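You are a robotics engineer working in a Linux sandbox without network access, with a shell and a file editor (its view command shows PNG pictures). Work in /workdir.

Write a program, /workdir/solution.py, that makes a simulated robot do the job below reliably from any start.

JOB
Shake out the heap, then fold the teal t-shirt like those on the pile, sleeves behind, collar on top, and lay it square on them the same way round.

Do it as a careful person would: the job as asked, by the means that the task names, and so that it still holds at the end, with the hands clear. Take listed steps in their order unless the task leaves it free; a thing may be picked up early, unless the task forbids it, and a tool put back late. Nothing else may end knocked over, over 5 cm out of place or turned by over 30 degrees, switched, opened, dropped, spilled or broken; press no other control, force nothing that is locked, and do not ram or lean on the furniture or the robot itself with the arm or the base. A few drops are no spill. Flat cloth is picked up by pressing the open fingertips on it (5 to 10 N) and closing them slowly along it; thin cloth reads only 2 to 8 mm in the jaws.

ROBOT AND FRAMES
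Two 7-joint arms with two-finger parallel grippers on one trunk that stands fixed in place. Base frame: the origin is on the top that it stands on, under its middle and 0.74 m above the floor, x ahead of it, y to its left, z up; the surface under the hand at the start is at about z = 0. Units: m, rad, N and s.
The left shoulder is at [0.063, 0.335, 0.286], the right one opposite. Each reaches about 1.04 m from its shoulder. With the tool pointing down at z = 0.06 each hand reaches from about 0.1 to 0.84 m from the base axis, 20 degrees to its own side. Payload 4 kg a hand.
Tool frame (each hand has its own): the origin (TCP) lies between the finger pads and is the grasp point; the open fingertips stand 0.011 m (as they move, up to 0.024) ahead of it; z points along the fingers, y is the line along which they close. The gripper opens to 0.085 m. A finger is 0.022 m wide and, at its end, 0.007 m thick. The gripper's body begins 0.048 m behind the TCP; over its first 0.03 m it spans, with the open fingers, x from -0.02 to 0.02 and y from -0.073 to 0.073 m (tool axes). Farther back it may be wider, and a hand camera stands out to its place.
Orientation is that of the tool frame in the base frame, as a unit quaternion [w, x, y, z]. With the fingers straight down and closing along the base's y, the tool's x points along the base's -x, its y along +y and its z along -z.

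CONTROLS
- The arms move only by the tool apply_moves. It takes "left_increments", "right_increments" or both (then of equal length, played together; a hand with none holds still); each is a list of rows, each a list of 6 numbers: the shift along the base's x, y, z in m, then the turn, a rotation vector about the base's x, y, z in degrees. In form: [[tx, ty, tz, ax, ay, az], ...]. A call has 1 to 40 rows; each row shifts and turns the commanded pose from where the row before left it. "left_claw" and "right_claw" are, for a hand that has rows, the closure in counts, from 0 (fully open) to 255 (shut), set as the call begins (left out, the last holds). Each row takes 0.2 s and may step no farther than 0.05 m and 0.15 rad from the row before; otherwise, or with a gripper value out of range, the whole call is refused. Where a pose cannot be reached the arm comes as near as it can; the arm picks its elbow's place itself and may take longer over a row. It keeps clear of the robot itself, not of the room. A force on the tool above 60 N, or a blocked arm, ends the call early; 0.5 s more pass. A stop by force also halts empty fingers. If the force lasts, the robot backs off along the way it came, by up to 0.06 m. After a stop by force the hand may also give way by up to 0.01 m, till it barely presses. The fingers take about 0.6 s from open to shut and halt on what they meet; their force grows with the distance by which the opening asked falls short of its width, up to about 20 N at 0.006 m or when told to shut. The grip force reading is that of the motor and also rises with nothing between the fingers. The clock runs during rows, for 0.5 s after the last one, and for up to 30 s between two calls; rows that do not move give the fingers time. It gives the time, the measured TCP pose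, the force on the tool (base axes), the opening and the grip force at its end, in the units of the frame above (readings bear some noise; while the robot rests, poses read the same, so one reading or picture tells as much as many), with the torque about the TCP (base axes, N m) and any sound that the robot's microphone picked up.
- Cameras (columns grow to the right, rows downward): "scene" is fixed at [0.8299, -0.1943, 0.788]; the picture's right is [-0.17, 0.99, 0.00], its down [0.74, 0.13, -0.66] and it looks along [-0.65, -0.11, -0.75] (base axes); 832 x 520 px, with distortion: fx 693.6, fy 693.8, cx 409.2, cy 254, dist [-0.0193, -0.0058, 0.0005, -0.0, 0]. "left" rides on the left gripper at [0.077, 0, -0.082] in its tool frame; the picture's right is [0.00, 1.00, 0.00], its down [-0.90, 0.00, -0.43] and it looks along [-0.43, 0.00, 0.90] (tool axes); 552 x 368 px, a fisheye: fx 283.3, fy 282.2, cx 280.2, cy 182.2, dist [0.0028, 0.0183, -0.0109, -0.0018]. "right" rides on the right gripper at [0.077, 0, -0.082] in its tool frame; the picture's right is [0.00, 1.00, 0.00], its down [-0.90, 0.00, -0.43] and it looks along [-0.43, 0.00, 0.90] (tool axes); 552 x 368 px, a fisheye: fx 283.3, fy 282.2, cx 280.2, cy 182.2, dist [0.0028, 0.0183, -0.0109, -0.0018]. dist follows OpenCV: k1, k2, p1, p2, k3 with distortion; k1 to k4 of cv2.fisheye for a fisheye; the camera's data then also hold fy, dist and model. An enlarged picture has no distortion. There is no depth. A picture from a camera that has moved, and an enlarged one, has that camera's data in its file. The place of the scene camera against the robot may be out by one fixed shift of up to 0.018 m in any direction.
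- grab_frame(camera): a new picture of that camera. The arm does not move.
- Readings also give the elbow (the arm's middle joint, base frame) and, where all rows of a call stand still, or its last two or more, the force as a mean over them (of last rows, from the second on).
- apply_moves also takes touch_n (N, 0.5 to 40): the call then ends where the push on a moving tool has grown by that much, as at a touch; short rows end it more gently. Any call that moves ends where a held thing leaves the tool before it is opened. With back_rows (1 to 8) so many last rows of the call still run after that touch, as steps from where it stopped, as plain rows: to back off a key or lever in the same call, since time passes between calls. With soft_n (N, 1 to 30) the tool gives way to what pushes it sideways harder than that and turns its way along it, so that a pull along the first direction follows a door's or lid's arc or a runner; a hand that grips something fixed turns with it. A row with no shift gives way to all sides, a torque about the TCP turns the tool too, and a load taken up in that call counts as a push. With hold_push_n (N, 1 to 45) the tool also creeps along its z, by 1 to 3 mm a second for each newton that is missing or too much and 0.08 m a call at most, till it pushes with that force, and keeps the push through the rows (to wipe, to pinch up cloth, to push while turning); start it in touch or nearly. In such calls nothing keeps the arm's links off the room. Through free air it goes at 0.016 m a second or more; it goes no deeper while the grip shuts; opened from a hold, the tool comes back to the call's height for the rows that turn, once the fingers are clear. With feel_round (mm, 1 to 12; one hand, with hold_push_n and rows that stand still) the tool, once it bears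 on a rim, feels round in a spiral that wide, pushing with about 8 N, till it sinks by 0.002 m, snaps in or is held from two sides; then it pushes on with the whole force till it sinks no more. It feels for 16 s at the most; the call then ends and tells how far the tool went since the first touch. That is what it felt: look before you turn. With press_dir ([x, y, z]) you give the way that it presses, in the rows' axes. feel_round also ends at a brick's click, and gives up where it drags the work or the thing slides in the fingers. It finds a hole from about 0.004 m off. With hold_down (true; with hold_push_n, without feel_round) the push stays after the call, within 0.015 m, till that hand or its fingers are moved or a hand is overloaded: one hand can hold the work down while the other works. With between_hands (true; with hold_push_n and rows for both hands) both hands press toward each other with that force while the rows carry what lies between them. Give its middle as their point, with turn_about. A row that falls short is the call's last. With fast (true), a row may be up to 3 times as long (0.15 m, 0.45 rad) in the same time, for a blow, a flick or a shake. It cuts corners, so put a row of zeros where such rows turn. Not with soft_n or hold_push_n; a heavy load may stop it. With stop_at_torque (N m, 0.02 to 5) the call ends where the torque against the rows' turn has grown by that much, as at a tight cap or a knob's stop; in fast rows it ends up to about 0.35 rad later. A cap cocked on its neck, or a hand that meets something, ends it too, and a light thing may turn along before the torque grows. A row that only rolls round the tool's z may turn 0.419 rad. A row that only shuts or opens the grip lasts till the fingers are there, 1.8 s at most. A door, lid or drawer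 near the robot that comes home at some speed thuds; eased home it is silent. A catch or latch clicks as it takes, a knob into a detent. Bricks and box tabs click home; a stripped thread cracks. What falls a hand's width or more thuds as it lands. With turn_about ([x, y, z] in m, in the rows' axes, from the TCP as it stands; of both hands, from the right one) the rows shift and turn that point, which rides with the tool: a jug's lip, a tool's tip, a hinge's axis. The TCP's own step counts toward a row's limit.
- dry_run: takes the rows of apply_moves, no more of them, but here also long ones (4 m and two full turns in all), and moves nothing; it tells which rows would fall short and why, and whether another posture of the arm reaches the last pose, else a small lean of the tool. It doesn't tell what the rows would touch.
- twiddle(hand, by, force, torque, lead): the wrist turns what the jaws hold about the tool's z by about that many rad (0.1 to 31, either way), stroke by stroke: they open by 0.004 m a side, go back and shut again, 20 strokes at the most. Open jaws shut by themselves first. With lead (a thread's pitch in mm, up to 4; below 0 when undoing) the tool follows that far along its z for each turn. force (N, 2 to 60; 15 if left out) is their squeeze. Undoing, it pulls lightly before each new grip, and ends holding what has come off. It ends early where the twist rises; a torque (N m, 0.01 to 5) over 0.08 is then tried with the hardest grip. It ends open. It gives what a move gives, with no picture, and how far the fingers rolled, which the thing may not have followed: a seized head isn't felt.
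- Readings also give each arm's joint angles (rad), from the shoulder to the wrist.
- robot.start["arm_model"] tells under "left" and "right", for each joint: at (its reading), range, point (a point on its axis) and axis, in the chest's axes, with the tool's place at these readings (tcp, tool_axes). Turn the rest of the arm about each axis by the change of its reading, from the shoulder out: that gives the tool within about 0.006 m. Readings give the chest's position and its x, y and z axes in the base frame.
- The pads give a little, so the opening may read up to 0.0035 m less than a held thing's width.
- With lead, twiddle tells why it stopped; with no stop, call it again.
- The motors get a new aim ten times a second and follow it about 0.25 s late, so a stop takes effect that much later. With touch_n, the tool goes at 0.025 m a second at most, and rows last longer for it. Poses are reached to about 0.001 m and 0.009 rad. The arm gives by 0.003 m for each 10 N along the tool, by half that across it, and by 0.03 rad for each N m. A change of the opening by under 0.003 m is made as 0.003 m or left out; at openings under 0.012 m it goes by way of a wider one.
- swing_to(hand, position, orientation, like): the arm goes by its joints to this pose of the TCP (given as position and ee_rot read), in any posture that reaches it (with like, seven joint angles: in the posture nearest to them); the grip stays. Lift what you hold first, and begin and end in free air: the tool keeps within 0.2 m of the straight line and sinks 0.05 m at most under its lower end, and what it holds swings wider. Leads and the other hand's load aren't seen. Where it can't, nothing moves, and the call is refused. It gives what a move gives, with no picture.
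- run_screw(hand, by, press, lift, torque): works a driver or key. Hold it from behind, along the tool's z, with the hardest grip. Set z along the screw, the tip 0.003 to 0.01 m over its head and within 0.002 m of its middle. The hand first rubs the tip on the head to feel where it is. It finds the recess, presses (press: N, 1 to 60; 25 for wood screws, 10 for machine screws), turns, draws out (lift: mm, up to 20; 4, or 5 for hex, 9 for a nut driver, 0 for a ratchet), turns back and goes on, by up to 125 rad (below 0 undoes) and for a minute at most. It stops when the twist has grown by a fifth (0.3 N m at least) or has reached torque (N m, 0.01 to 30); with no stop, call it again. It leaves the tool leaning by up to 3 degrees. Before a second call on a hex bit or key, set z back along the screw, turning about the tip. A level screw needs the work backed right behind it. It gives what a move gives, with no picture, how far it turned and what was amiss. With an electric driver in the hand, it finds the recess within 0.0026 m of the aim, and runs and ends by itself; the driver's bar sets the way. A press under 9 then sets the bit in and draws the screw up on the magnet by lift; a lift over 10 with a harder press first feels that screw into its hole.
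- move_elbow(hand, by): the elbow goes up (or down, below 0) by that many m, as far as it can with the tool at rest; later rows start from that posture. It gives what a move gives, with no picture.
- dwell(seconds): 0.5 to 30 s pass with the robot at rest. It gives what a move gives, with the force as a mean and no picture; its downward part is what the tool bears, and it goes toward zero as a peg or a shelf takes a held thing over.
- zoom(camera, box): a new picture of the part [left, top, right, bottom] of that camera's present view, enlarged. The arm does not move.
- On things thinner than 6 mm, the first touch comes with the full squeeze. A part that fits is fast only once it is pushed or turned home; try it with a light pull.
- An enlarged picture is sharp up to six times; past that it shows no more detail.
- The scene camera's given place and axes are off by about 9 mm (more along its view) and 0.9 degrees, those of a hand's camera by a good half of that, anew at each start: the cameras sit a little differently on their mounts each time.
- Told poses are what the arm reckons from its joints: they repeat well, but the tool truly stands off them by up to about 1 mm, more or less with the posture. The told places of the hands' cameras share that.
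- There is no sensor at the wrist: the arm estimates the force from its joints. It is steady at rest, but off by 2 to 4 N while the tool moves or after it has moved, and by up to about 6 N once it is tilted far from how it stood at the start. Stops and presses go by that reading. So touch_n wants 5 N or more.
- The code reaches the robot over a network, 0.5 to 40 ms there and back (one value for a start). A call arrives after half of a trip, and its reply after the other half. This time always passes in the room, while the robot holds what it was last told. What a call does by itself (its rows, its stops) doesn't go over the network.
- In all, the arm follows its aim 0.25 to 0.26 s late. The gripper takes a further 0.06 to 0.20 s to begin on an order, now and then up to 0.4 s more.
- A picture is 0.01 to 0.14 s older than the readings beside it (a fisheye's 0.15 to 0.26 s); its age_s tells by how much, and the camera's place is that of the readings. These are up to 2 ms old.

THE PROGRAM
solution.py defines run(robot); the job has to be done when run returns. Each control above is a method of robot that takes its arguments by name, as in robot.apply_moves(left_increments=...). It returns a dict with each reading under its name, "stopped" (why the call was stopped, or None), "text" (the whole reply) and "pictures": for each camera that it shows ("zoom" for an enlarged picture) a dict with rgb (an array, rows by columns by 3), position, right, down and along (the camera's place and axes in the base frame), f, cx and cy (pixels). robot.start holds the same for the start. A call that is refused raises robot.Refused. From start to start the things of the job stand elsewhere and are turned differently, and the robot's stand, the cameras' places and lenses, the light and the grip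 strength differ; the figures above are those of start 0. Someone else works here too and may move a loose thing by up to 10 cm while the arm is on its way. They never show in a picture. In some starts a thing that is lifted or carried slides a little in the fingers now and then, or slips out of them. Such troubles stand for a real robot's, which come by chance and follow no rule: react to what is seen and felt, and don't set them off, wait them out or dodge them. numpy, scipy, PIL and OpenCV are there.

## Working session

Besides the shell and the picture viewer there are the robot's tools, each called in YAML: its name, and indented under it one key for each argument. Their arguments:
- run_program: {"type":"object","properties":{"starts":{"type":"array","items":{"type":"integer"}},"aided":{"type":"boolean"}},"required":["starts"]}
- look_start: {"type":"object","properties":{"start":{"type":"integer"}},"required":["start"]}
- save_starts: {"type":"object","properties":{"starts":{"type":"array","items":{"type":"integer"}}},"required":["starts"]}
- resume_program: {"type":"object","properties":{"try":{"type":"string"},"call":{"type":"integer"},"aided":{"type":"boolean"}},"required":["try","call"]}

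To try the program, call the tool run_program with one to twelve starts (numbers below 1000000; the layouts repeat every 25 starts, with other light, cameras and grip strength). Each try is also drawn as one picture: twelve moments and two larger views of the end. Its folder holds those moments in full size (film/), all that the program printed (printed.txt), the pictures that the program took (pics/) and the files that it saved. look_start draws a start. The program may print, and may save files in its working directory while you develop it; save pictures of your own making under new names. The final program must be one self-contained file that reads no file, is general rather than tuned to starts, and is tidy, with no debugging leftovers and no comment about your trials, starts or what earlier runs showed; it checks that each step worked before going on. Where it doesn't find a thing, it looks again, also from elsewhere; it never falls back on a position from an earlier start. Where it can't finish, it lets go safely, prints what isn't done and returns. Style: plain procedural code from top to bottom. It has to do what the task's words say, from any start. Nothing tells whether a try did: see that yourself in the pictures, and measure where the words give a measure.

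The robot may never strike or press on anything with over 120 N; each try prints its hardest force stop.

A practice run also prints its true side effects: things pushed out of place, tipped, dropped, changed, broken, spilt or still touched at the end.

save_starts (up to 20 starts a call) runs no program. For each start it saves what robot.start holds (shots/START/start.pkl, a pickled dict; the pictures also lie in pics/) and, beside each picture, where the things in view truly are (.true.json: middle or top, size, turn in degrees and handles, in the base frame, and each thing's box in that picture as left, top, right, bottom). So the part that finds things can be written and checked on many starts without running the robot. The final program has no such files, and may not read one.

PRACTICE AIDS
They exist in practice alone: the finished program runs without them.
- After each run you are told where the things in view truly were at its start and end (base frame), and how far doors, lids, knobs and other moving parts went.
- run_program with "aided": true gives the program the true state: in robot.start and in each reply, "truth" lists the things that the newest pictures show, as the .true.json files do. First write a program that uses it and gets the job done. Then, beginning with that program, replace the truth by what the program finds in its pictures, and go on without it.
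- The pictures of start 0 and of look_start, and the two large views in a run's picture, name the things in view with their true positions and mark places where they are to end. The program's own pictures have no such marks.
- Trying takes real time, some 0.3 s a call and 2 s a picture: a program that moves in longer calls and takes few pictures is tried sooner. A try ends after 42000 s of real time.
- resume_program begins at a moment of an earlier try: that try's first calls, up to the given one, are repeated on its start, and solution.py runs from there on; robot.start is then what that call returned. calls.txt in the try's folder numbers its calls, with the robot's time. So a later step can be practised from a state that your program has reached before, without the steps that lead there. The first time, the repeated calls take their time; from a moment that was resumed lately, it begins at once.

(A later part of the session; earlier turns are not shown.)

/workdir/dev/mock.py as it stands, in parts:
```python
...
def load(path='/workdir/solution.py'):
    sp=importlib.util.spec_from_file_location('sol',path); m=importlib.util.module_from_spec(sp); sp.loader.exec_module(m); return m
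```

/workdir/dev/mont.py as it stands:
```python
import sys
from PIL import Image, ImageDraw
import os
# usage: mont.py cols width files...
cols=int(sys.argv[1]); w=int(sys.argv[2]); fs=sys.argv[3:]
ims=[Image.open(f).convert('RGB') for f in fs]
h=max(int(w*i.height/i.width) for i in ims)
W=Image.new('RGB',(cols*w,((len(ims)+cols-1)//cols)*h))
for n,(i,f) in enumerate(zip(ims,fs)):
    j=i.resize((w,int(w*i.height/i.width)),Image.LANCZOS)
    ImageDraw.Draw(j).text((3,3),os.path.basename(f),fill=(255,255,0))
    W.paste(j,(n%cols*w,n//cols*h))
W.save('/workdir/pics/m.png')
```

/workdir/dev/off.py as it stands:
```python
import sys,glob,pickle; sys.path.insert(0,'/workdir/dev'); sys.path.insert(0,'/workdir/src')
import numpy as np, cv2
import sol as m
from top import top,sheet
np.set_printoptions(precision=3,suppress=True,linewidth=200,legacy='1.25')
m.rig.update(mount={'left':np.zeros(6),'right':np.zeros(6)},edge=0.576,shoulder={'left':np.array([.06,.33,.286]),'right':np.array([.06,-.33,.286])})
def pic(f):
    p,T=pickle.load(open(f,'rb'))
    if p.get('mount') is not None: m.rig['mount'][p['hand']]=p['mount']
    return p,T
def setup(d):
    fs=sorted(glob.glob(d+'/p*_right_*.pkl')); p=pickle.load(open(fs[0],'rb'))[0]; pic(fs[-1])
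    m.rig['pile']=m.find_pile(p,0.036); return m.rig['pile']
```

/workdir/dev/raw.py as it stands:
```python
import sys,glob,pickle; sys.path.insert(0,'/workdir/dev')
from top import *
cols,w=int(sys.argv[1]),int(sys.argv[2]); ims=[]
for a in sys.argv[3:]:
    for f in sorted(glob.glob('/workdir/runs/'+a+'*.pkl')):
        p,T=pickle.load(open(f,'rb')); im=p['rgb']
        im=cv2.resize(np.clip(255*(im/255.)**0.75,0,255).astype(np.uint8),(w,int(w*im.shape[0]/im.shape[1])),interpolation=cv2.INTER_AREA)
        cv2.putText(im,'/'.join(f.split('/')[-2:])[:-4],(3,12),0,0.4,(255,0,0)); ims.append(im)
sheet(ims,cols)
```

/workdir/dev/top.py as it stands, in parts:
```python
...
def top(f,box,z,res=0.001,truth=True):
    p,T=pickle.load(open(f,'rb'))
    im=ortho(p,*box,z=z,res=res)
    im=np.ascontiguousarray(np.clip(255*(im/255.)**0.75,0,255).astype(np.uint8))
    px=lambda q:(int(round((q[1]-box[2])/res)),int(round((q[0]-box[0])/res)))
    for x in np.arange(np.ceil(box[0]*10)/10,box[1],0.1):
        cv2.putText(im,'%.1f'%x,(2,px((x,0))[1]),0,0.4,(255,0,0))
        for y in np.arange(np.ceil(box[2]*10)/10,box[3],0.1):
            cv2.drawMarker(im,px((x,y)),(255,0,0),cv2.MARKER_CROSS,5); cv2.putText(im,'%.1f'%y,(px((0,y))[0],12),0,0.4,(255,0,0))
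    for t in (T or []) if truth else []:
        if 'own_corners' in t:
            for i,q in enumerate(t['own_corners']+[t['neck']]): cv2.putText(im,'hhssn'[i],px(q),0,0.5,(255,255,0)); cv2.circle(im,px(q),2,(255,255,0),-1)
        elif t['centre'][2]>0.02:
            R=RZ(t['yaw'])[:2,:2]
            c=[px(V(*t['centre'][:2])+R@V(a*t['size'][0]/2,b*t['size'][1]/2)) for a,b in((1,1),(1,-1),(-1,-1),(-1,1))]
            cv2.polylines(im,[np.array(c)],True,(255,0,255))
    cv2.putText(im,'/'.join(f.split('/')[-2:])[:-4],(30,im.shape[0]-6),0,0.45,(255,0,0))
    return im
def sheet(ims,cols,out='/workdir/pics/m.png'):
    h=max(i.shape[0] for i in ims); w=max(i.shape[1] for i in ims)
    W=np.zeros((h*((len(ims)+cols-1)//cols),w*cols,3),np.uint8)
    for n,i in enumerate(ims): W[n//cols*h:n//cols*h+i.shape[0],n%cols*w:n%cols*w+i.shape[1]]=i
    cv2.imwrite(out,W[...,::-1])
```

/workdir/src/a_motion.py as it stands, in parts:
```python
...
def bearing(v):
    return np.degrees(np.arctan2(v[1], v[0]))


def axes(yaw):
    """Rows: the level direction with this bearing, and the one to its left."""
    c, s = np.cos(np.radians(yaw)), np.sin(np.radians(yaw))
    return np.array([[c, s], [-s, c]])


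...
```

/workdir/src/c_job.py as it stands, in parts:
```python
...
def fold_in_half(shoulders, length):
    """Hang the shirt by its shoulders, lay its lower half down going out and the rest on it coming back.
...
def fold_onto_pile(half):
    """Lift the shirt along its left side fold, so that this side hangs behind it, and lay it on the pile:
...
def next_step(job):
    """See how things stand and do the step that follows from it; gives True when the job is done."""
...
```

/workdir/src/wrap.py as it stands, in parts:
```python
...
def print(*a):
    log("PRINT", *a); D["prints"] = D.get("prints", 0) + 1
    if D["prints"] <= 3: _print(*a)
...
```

View /workdir/pics/m.png

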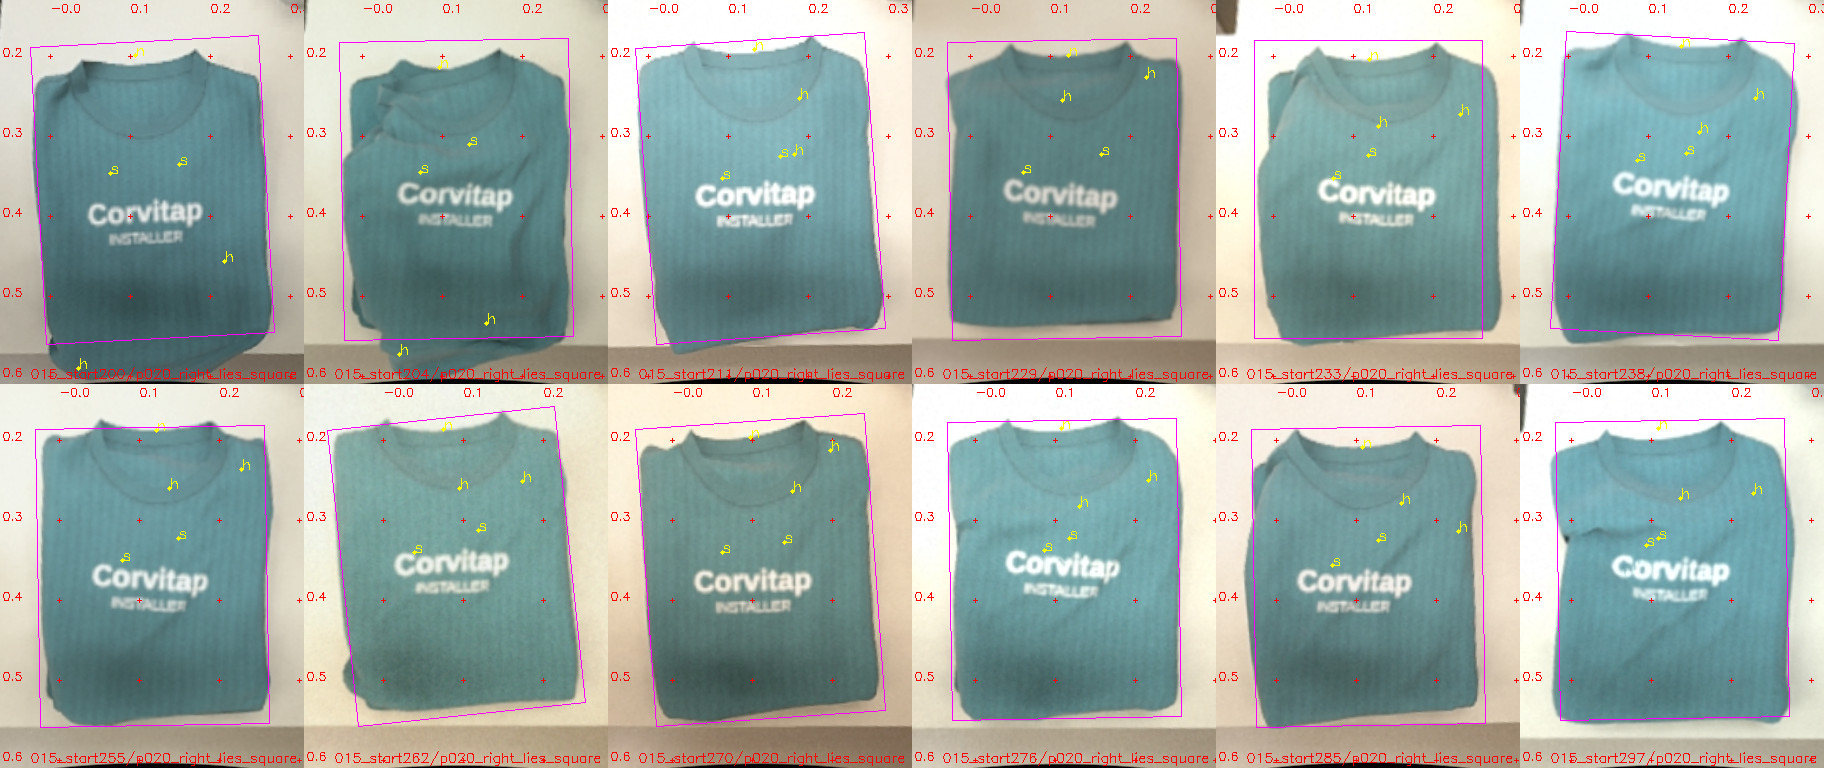

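```bash
cd /workdir; python3 dev/raw.py 4 480 "015_start2[2-9]*/p0*side"; cp pics/m.png pics/m2.png; cat > dev/half.py <<'E'
import sys,glob; sys.path.insert(0,'/workdir/dev')
from top import *
ims=[]
for d in sorted(sum([glob.glob('/workdir/runs/'+a+'*') for a in sys.argv[1:]],[])):
    f=sorted(glob.glob(d+'/p*next_step.pkl'))
    if f: ims.append(top(f[-1],(0.1,0.6,-0.78,-0.02),0.004,0.002))
sheet(ims,4)
E
python3 dev/half.py 015
```

```text
(no output)
```

View /workdir/pics/m2.png

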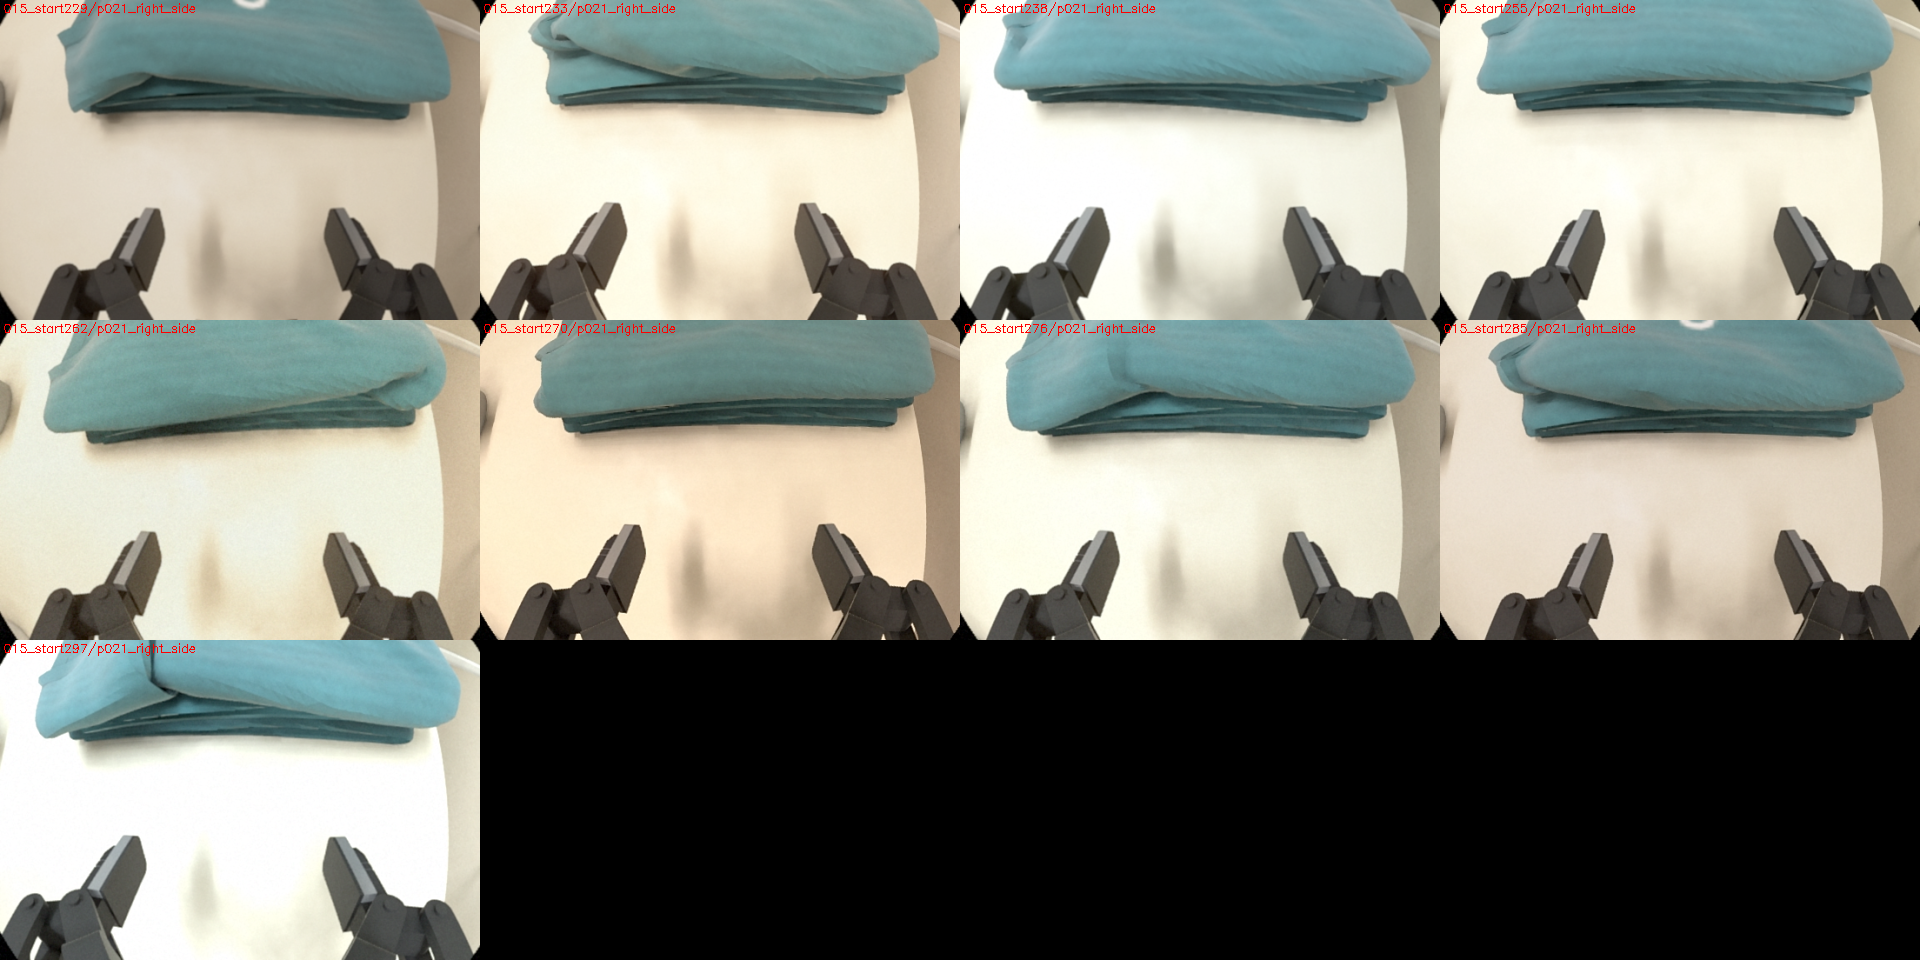

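View /workdir/pics/m.png

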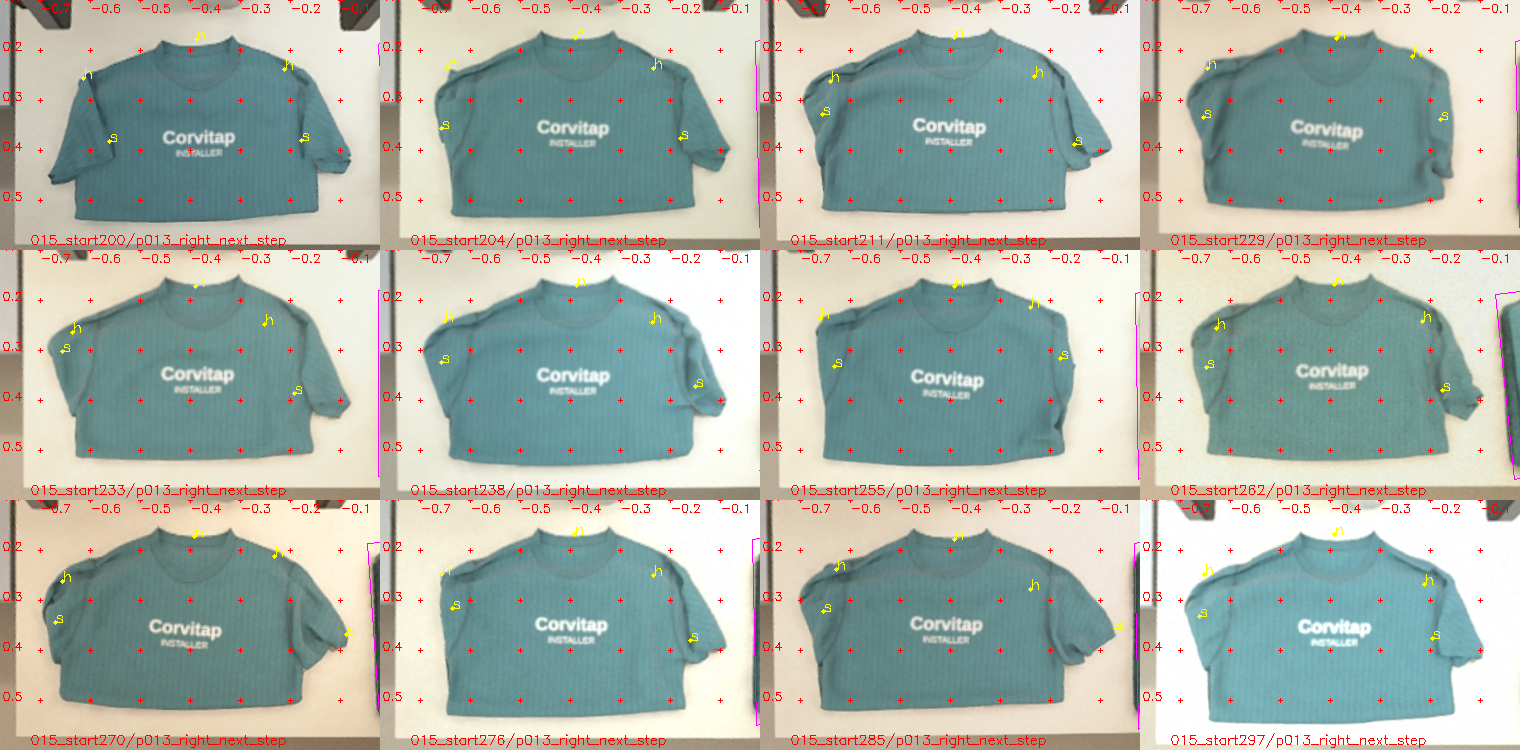

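```bash
cd /workdir; ls runs/015_start297 | grep fold_onto; cat > /tmp/a.py <<'E'
import sys,glob; sys.path.insert(0,'/workdir/dev')
from top import *
ims=[]
for k in (0,1):
  for s in (297,276,233,285,255,270):
    f=sorted(glob.glob(f'/workdir/runs/015_start{s}/p*fold_onto_pile.pkl'))[k]
    p,T=pickle.load(open(f,'rb')); im=np.clip(255*(p['rgb']/255.)**0.75,0,255).astype(np.uint8)[:330,130:430].copy()
    cv2.putText(im,str(s),(3,12),0,0.5,(255,0,0)); ims.append(im)
    print(s,k,[(t['own_corners'],t['neck']) for t in T if 'neck' in t],np.round(p['along'],2))
sheet(ims,6)
E
python3 /tmp/a.py
```

```text
p016_right_fold_onto_pile.pkl
p017_right_fold_onto_pile.pkl
p018_right_fold_onto_pile.pkl
p019_right_fold_onto_pile.pkl
297 0 [([[0.263, 0.155, 0.115], [0.269, 0.168, 0.488], [0.334, 0.207, 0.352], [0.317, 0.11, 0.053]], [0.206, 0.177, 0.378])] [-0.32  0.21 -0.92]
276 0 [([[0.274, 0.149, 0.104], [0.251, 0.163, 0.491], [0.335, 0.206, 0.349], [0.326, 0.113, 0.051]], [0.203, 0.147, 0.383])] [-0.34  0.2  -0.92]
233 0 [([[0.29, 0.17, 0.116], [0.275, 0.165, 0.51], [0.342, 0.2, 0.348], [0.328, 0.095, 0.06]], [0.226, 0.174, 0.394])] [-0.32  0.22 -0.92]
285 0 [([[0.274, 0.174, 0.098], [0.311, 0.165, 0.515], [0.349, 0.204, 0.348], [0.326, 0.127, 0.051]], [0.221, 0.192, 0.398])] [-0.34  0.18 -0.92]
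255 0 [([[0.262, 0.232, 0.124], [0.232, 0.165, 0.496], [0.343, 0.201, 0.341], [0.321, 0.196, 0.059]], [0.209, 0.114, 0.405])] [-0.32  0.22 -0.92]
270 0 [([[0.262, 0.153, 0.103], [0.221, 0.148, 0.489], [0.332, 0.187, 0.34], [0.326, 0.095, 0.06]], [0.196, 0.126, 0.406])] [-0.33  0.18 -0.93]
297 1 [([[0.273, 0.134, 0.043], [0.27, -0.041, 0.276], [0.338, 0.005, 0.137], [0.323, 0.109, 0.041]], [0.191, -0.058, 0.175])] [-0.39  0.07 -0.92]
276 1 [([[0.285, 0.129, 0.054], [0.25, -0.046, 0.278], [0.339, 0.002, 0.136], [0.322, 0.117, 0.04]], [0.197, -0.092, 0.178])] [-0.4   0.07 -0.92]
233 1 [([[0.293, 0.125, 0.041], [0.274, -0.043, 0.297], [0.348, 0.004, 0.133], [0.324, 0.119, 0.04]], [0.215, -0.063, 0.183])] [-0.4   0.07 -0.92]
285 1 [([[0.278, 0.147, 0.045], [0.317, -0.04, 0.297], [0.356, 0.002, 0.129], [0.325, 0.128, 0.04]], [0.218, -0.042, 0.182])] [-0.4   0.05 -0.91]
255 1 [([[0.261, 0.133, 0.065], [0.234, -0.045, 0.286], [0.347, -0.005, 0.127], [0.322, 0.149, 0.04]], [0.206, -0.081, 0.195])] [-0.39  0.07 -0.92]
270 1 [([[0.264, 0.144, 0.062], [0.232, -0.062, 0.277], [0.345, -0.005, 0.128], [0.328, 0.14, 0.04]], [0.22, -0.097, 0.191])] [-0.4   0.04 -0.92]
```

View /workdir/pics/m.png

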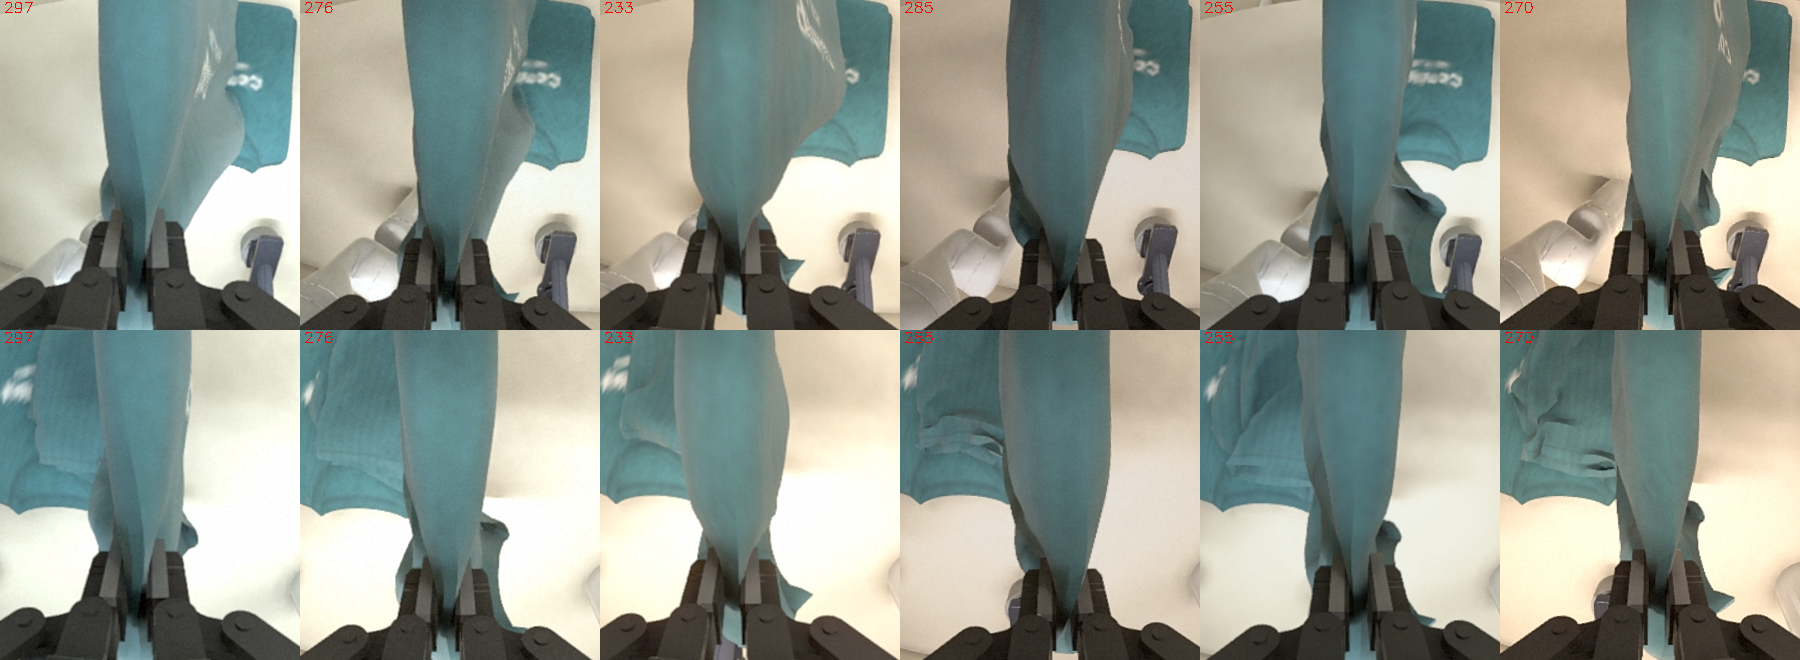

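```bash
cd /workdir; ls shots/2 shots/2/pics; for s in 2 3 6 18; do python3 - <<E
import json,pickle,numpy as np
z=pickle.load(open('shots/$s/start.pkl','rb'))
print($s,z['left_position'],z['right_position'],z['left_joint angles'],z['right_joint angles'])
p=z['pictures']['scene']; print('  scene',np.round(p['position'],3),np.round(p['along'],2))
for t in json.load(open('shots/$s/pics/000_scene.true.json')): print('  ',{k:t[k] for k in t if k in ('name','centre','yaw','own_corners','neck')})
E
done; python3 dev/mont.py 3 640 shots/2/pics/000_{scene,left,right}.png shots/{3,6,18}/pics/000_scene.png
```

```text
shots/2:
pics
start.pkl

shots/2/pics:
000_left.json
000_left.png
000_left.true.json
000_right.json
000_right.png
000_right.true.json
000_scene.json
000_scene.png
000_scene.true.json
2 [0.4273, 0.5153, 0.3106] [0.3708, 0.0628, 0.2529] [0.051, 0.279, 0.698, 1.576, -0.185, 1.347, -2.477] [0.927, 0.496, 0.045, 1.377, -0.023, 1.269, 2.262]
  scene [-0.298 -0.387  1.182] [ 0.37  0.46 -0.81]
   {}
   {}
3 [0.4685, 0.5888, 0.2891] [0.3731, 0.0498, 0.305] [-0.218, 0.459, 0.559, 1.375, -0.243, 1.374, -2.363] [0.881, 0.447, 0.003, 1.285, -0.002, 1.41, 2.264]
  scene [-0.496  0.355  0.73 ] [ 0.71 -0.16 -0.69]
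   {}
   {}
6 [0.3945, 0.4295, 0.319] [0.3744, 0.0384, 0.3188] [0.393, 0.112, 0.778, 1.73, -0.082, 1.332, -2.74] [0.867, 0.422, 0.01, 1.279, -0.003, 1.44, 2.283]
  scene [-0.4   -0.197  0.724] [ 0.62  0.36 -0.69]
   {}
   {}
18 [0.4397, 0.6106, 0.2744] [0.3718, 0.0598, 0.2957] [-0.494, 0.415, 0.22, 1.442, -0.093, 1.293, -2.421] [0.909, 0.466, 0.024, 1.285, -0.01, 1.389, 2.257]
  scene [-0.34   0.73   0.684] [ 0.59 -0.57 -0.57]
   {}
   {}
```

View /workdir/pics/m.png

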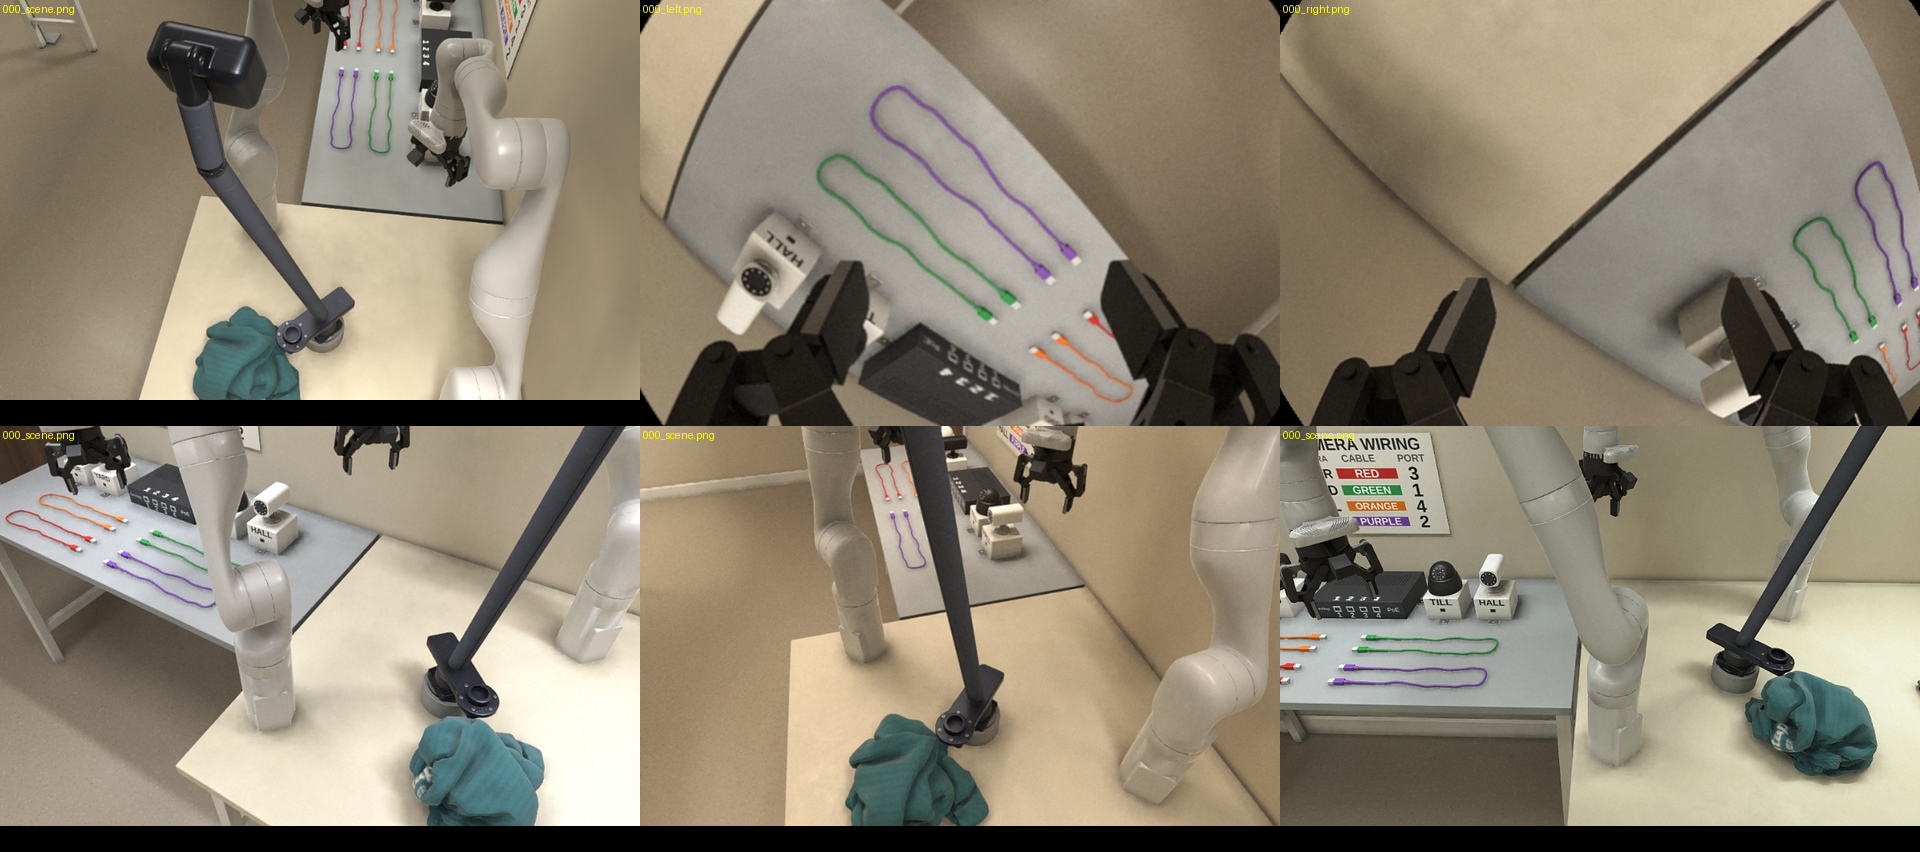

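```bash
cd /workdir; cat > /tmp/a.py <<'E'
import sys,glob; sys.path.insert(0,'/workdir/dev')
from top import *
from off import *
ims=[]
for d in sorted(glob.glob('/workdir/runs/015*')):
    fs=sorted(glob.glob(d+'/p*fold_in_half.pkl'))
    ims.append(top(fs[1],(0.15,0.6,-0.75,-0.1),0.002,0.002))
    P=setup(d); 
    o=[]
    for f in fs+[sorted(glob.glob(d+'/p*next_step.pkl'))[-1]]:
        p,T=pickle.load(open(f,'rb')); s=[t for t in T if 'neck' in t][0]; o.append(np.array(s['own_corners'])[:2,:2].ravel())
    T=pickle.load(open(sorted(glob.glob(d+'/p*.pkl'))[0],'rb'))[1]; tp=max([t for t in T if 'size' in t],key=lambda t:t['centre'][2])
    print(d[-3:],*o,'slant %.1f dyaw %.1f'%(m.bearing(P['print'][1]-P['print'][0])-90-P['yaw'],P['yaw']-tp['yaw']+90),m.axes(P['yaw'])@(P['print'].mean(0)-P['middle']),P['middle']-tp['centre'][:2],'%.3f %.3f'%(P['length'],P['width']))
sheet(ims,6)
E
python3 /tmp/a.py
```

```text
200 [ 0.278 -0.63   0.238 -0.229] [ 0.286 -0.623  0.27  -0.208] [ 0.248 -0.62   0.234 -0.21 ] [ 0.256 -0.615  0.239 -0.212] slant -1.5 dyaw -0.5 [0.016 0.005] [ 0.005 -0.002] 0.356 0.276
204 [ 0.257 -0.651  0.239 -0.223] [ 0.265 -0.654  0.262 -0.228] [ 0.236 -0.65   0.235 -0.231] [ 0.235 -0.646  0.236 -0.234] slant -1.5 dyaw -0.1 [0.016 0.003] [0.004 0.   ] 0.346 0.270
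211 [ 0.275 -0.654  0.239 -0.23 ] [ 0.277 -0.64   0.279 -0.227] [ 0.261 -0.645  0.251 -0.23 ] [ 0.262 -0.639  0.251 -0.232] slant -1.5 dyaw -0.5 [0.016 0.004] [ 0.005 -0.002] 0.351 0.274
229 [ 0.271 -0.648  0.219 -0.235] [ 0.267 -0.651  0.244 -0.236] [ 0.236 -0.653  0.214 -0.233] [ 0.236 -0.646  0.213 -0.235] slant -1.5 dyaw -0.1 [0.015 0.003] [ 0.005 -0.   ] 0.344 0.269
233 [ 0.297 -0.637  0.279 -0.241] [ 0.293 -0.641  0.279 -0.245] [ 0.262 -0.642  0.247 -0.251] [ 0.264 -0.636  0.247 -0.253] slant -1.4 dyaw -0.0 [0.016 0.003] [ 0.003 -0.   ] 0.350 0.273
238 [ 0.285 -0.648  0.226 -0.242] [ 0.282 -0.655  0.268 -0.231] [ 0.249 -0.661  0.244 -0.233] [ 0.243 -0.652  0.245 -0.235] slant -1.3 dyaw 0.2 [0.016 0.004] [ 0.004 -0.002] 0.352 0.273
255 [ 0.245 -0.656  0.208 -0.225] [ 0.275 -0.661  0.249 -0.242] [ 0.236 -0.66   0.218 -0.238] [ 0.237 -0.659  0.215 -0.241] slant -1.3 dyaw -0.7 [0.016 0.003] [ 0.003 -0.   ] 0.349 0.271
262 [ 0.284 -0.631  0.281 -0.199] [ 0.284 -0.622  0.266 -0.209] [ 0.264 -0.628  0.239 -0.21 ] [ 0.255 -0.629  0.243 -0.215] slant -1.5 dyaw -0.3 [0.016 0.002] [ 0.004 -0.   ] 0.346 0.268
270 [ 0.289 -0.661  0.25  -0.228] [ 0.304 -0.656  0.241 -0.232] [ 0.264 -0.661  0.212 -0.232] [ 0.262 -0.657  0.213 -0.233] slant -1.6 dyaw -0.3 [0.016 0.003] [ 0.004 -0.   ] 0.350 0.272
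276 [ 0.28  -0.639  0.271 -0.23 ] [ 0.286 -0.65   0.271 -0.223] [ 0.251 -0.662  0.247 -0.228] [ 0.248 -0.658  0.25  -0.234] slant -1.0 dyaw -1.0 [0.016 0.004] [ 0.003 -0.001] 0.351 0.272
285 [ 0.264 -0.655  0.279 -0.223] [ 0.269 -0.642  0.291 -0.236] [ 0.238 -0.631  0.272 -0.236] [ 0.239 -0.629  0.278 -0.24 ] slant -1.3 dyaw 0.1 [0.016 0.003] [ 0.004 -0.001] 0.348 0.271
297 [ 0.304 -0.644  0.276 -0.198] [ 0.289 -0.653  0.29  -0.21 ] [ 0.25  -0.659  0.265 -0.21 ] [ 0.249 -0.653  0.269 -0.213] slant -1.6 dyaw -0.2 [0.016 0.003] [ 0.004 -0.001] 0.352 0.273
```

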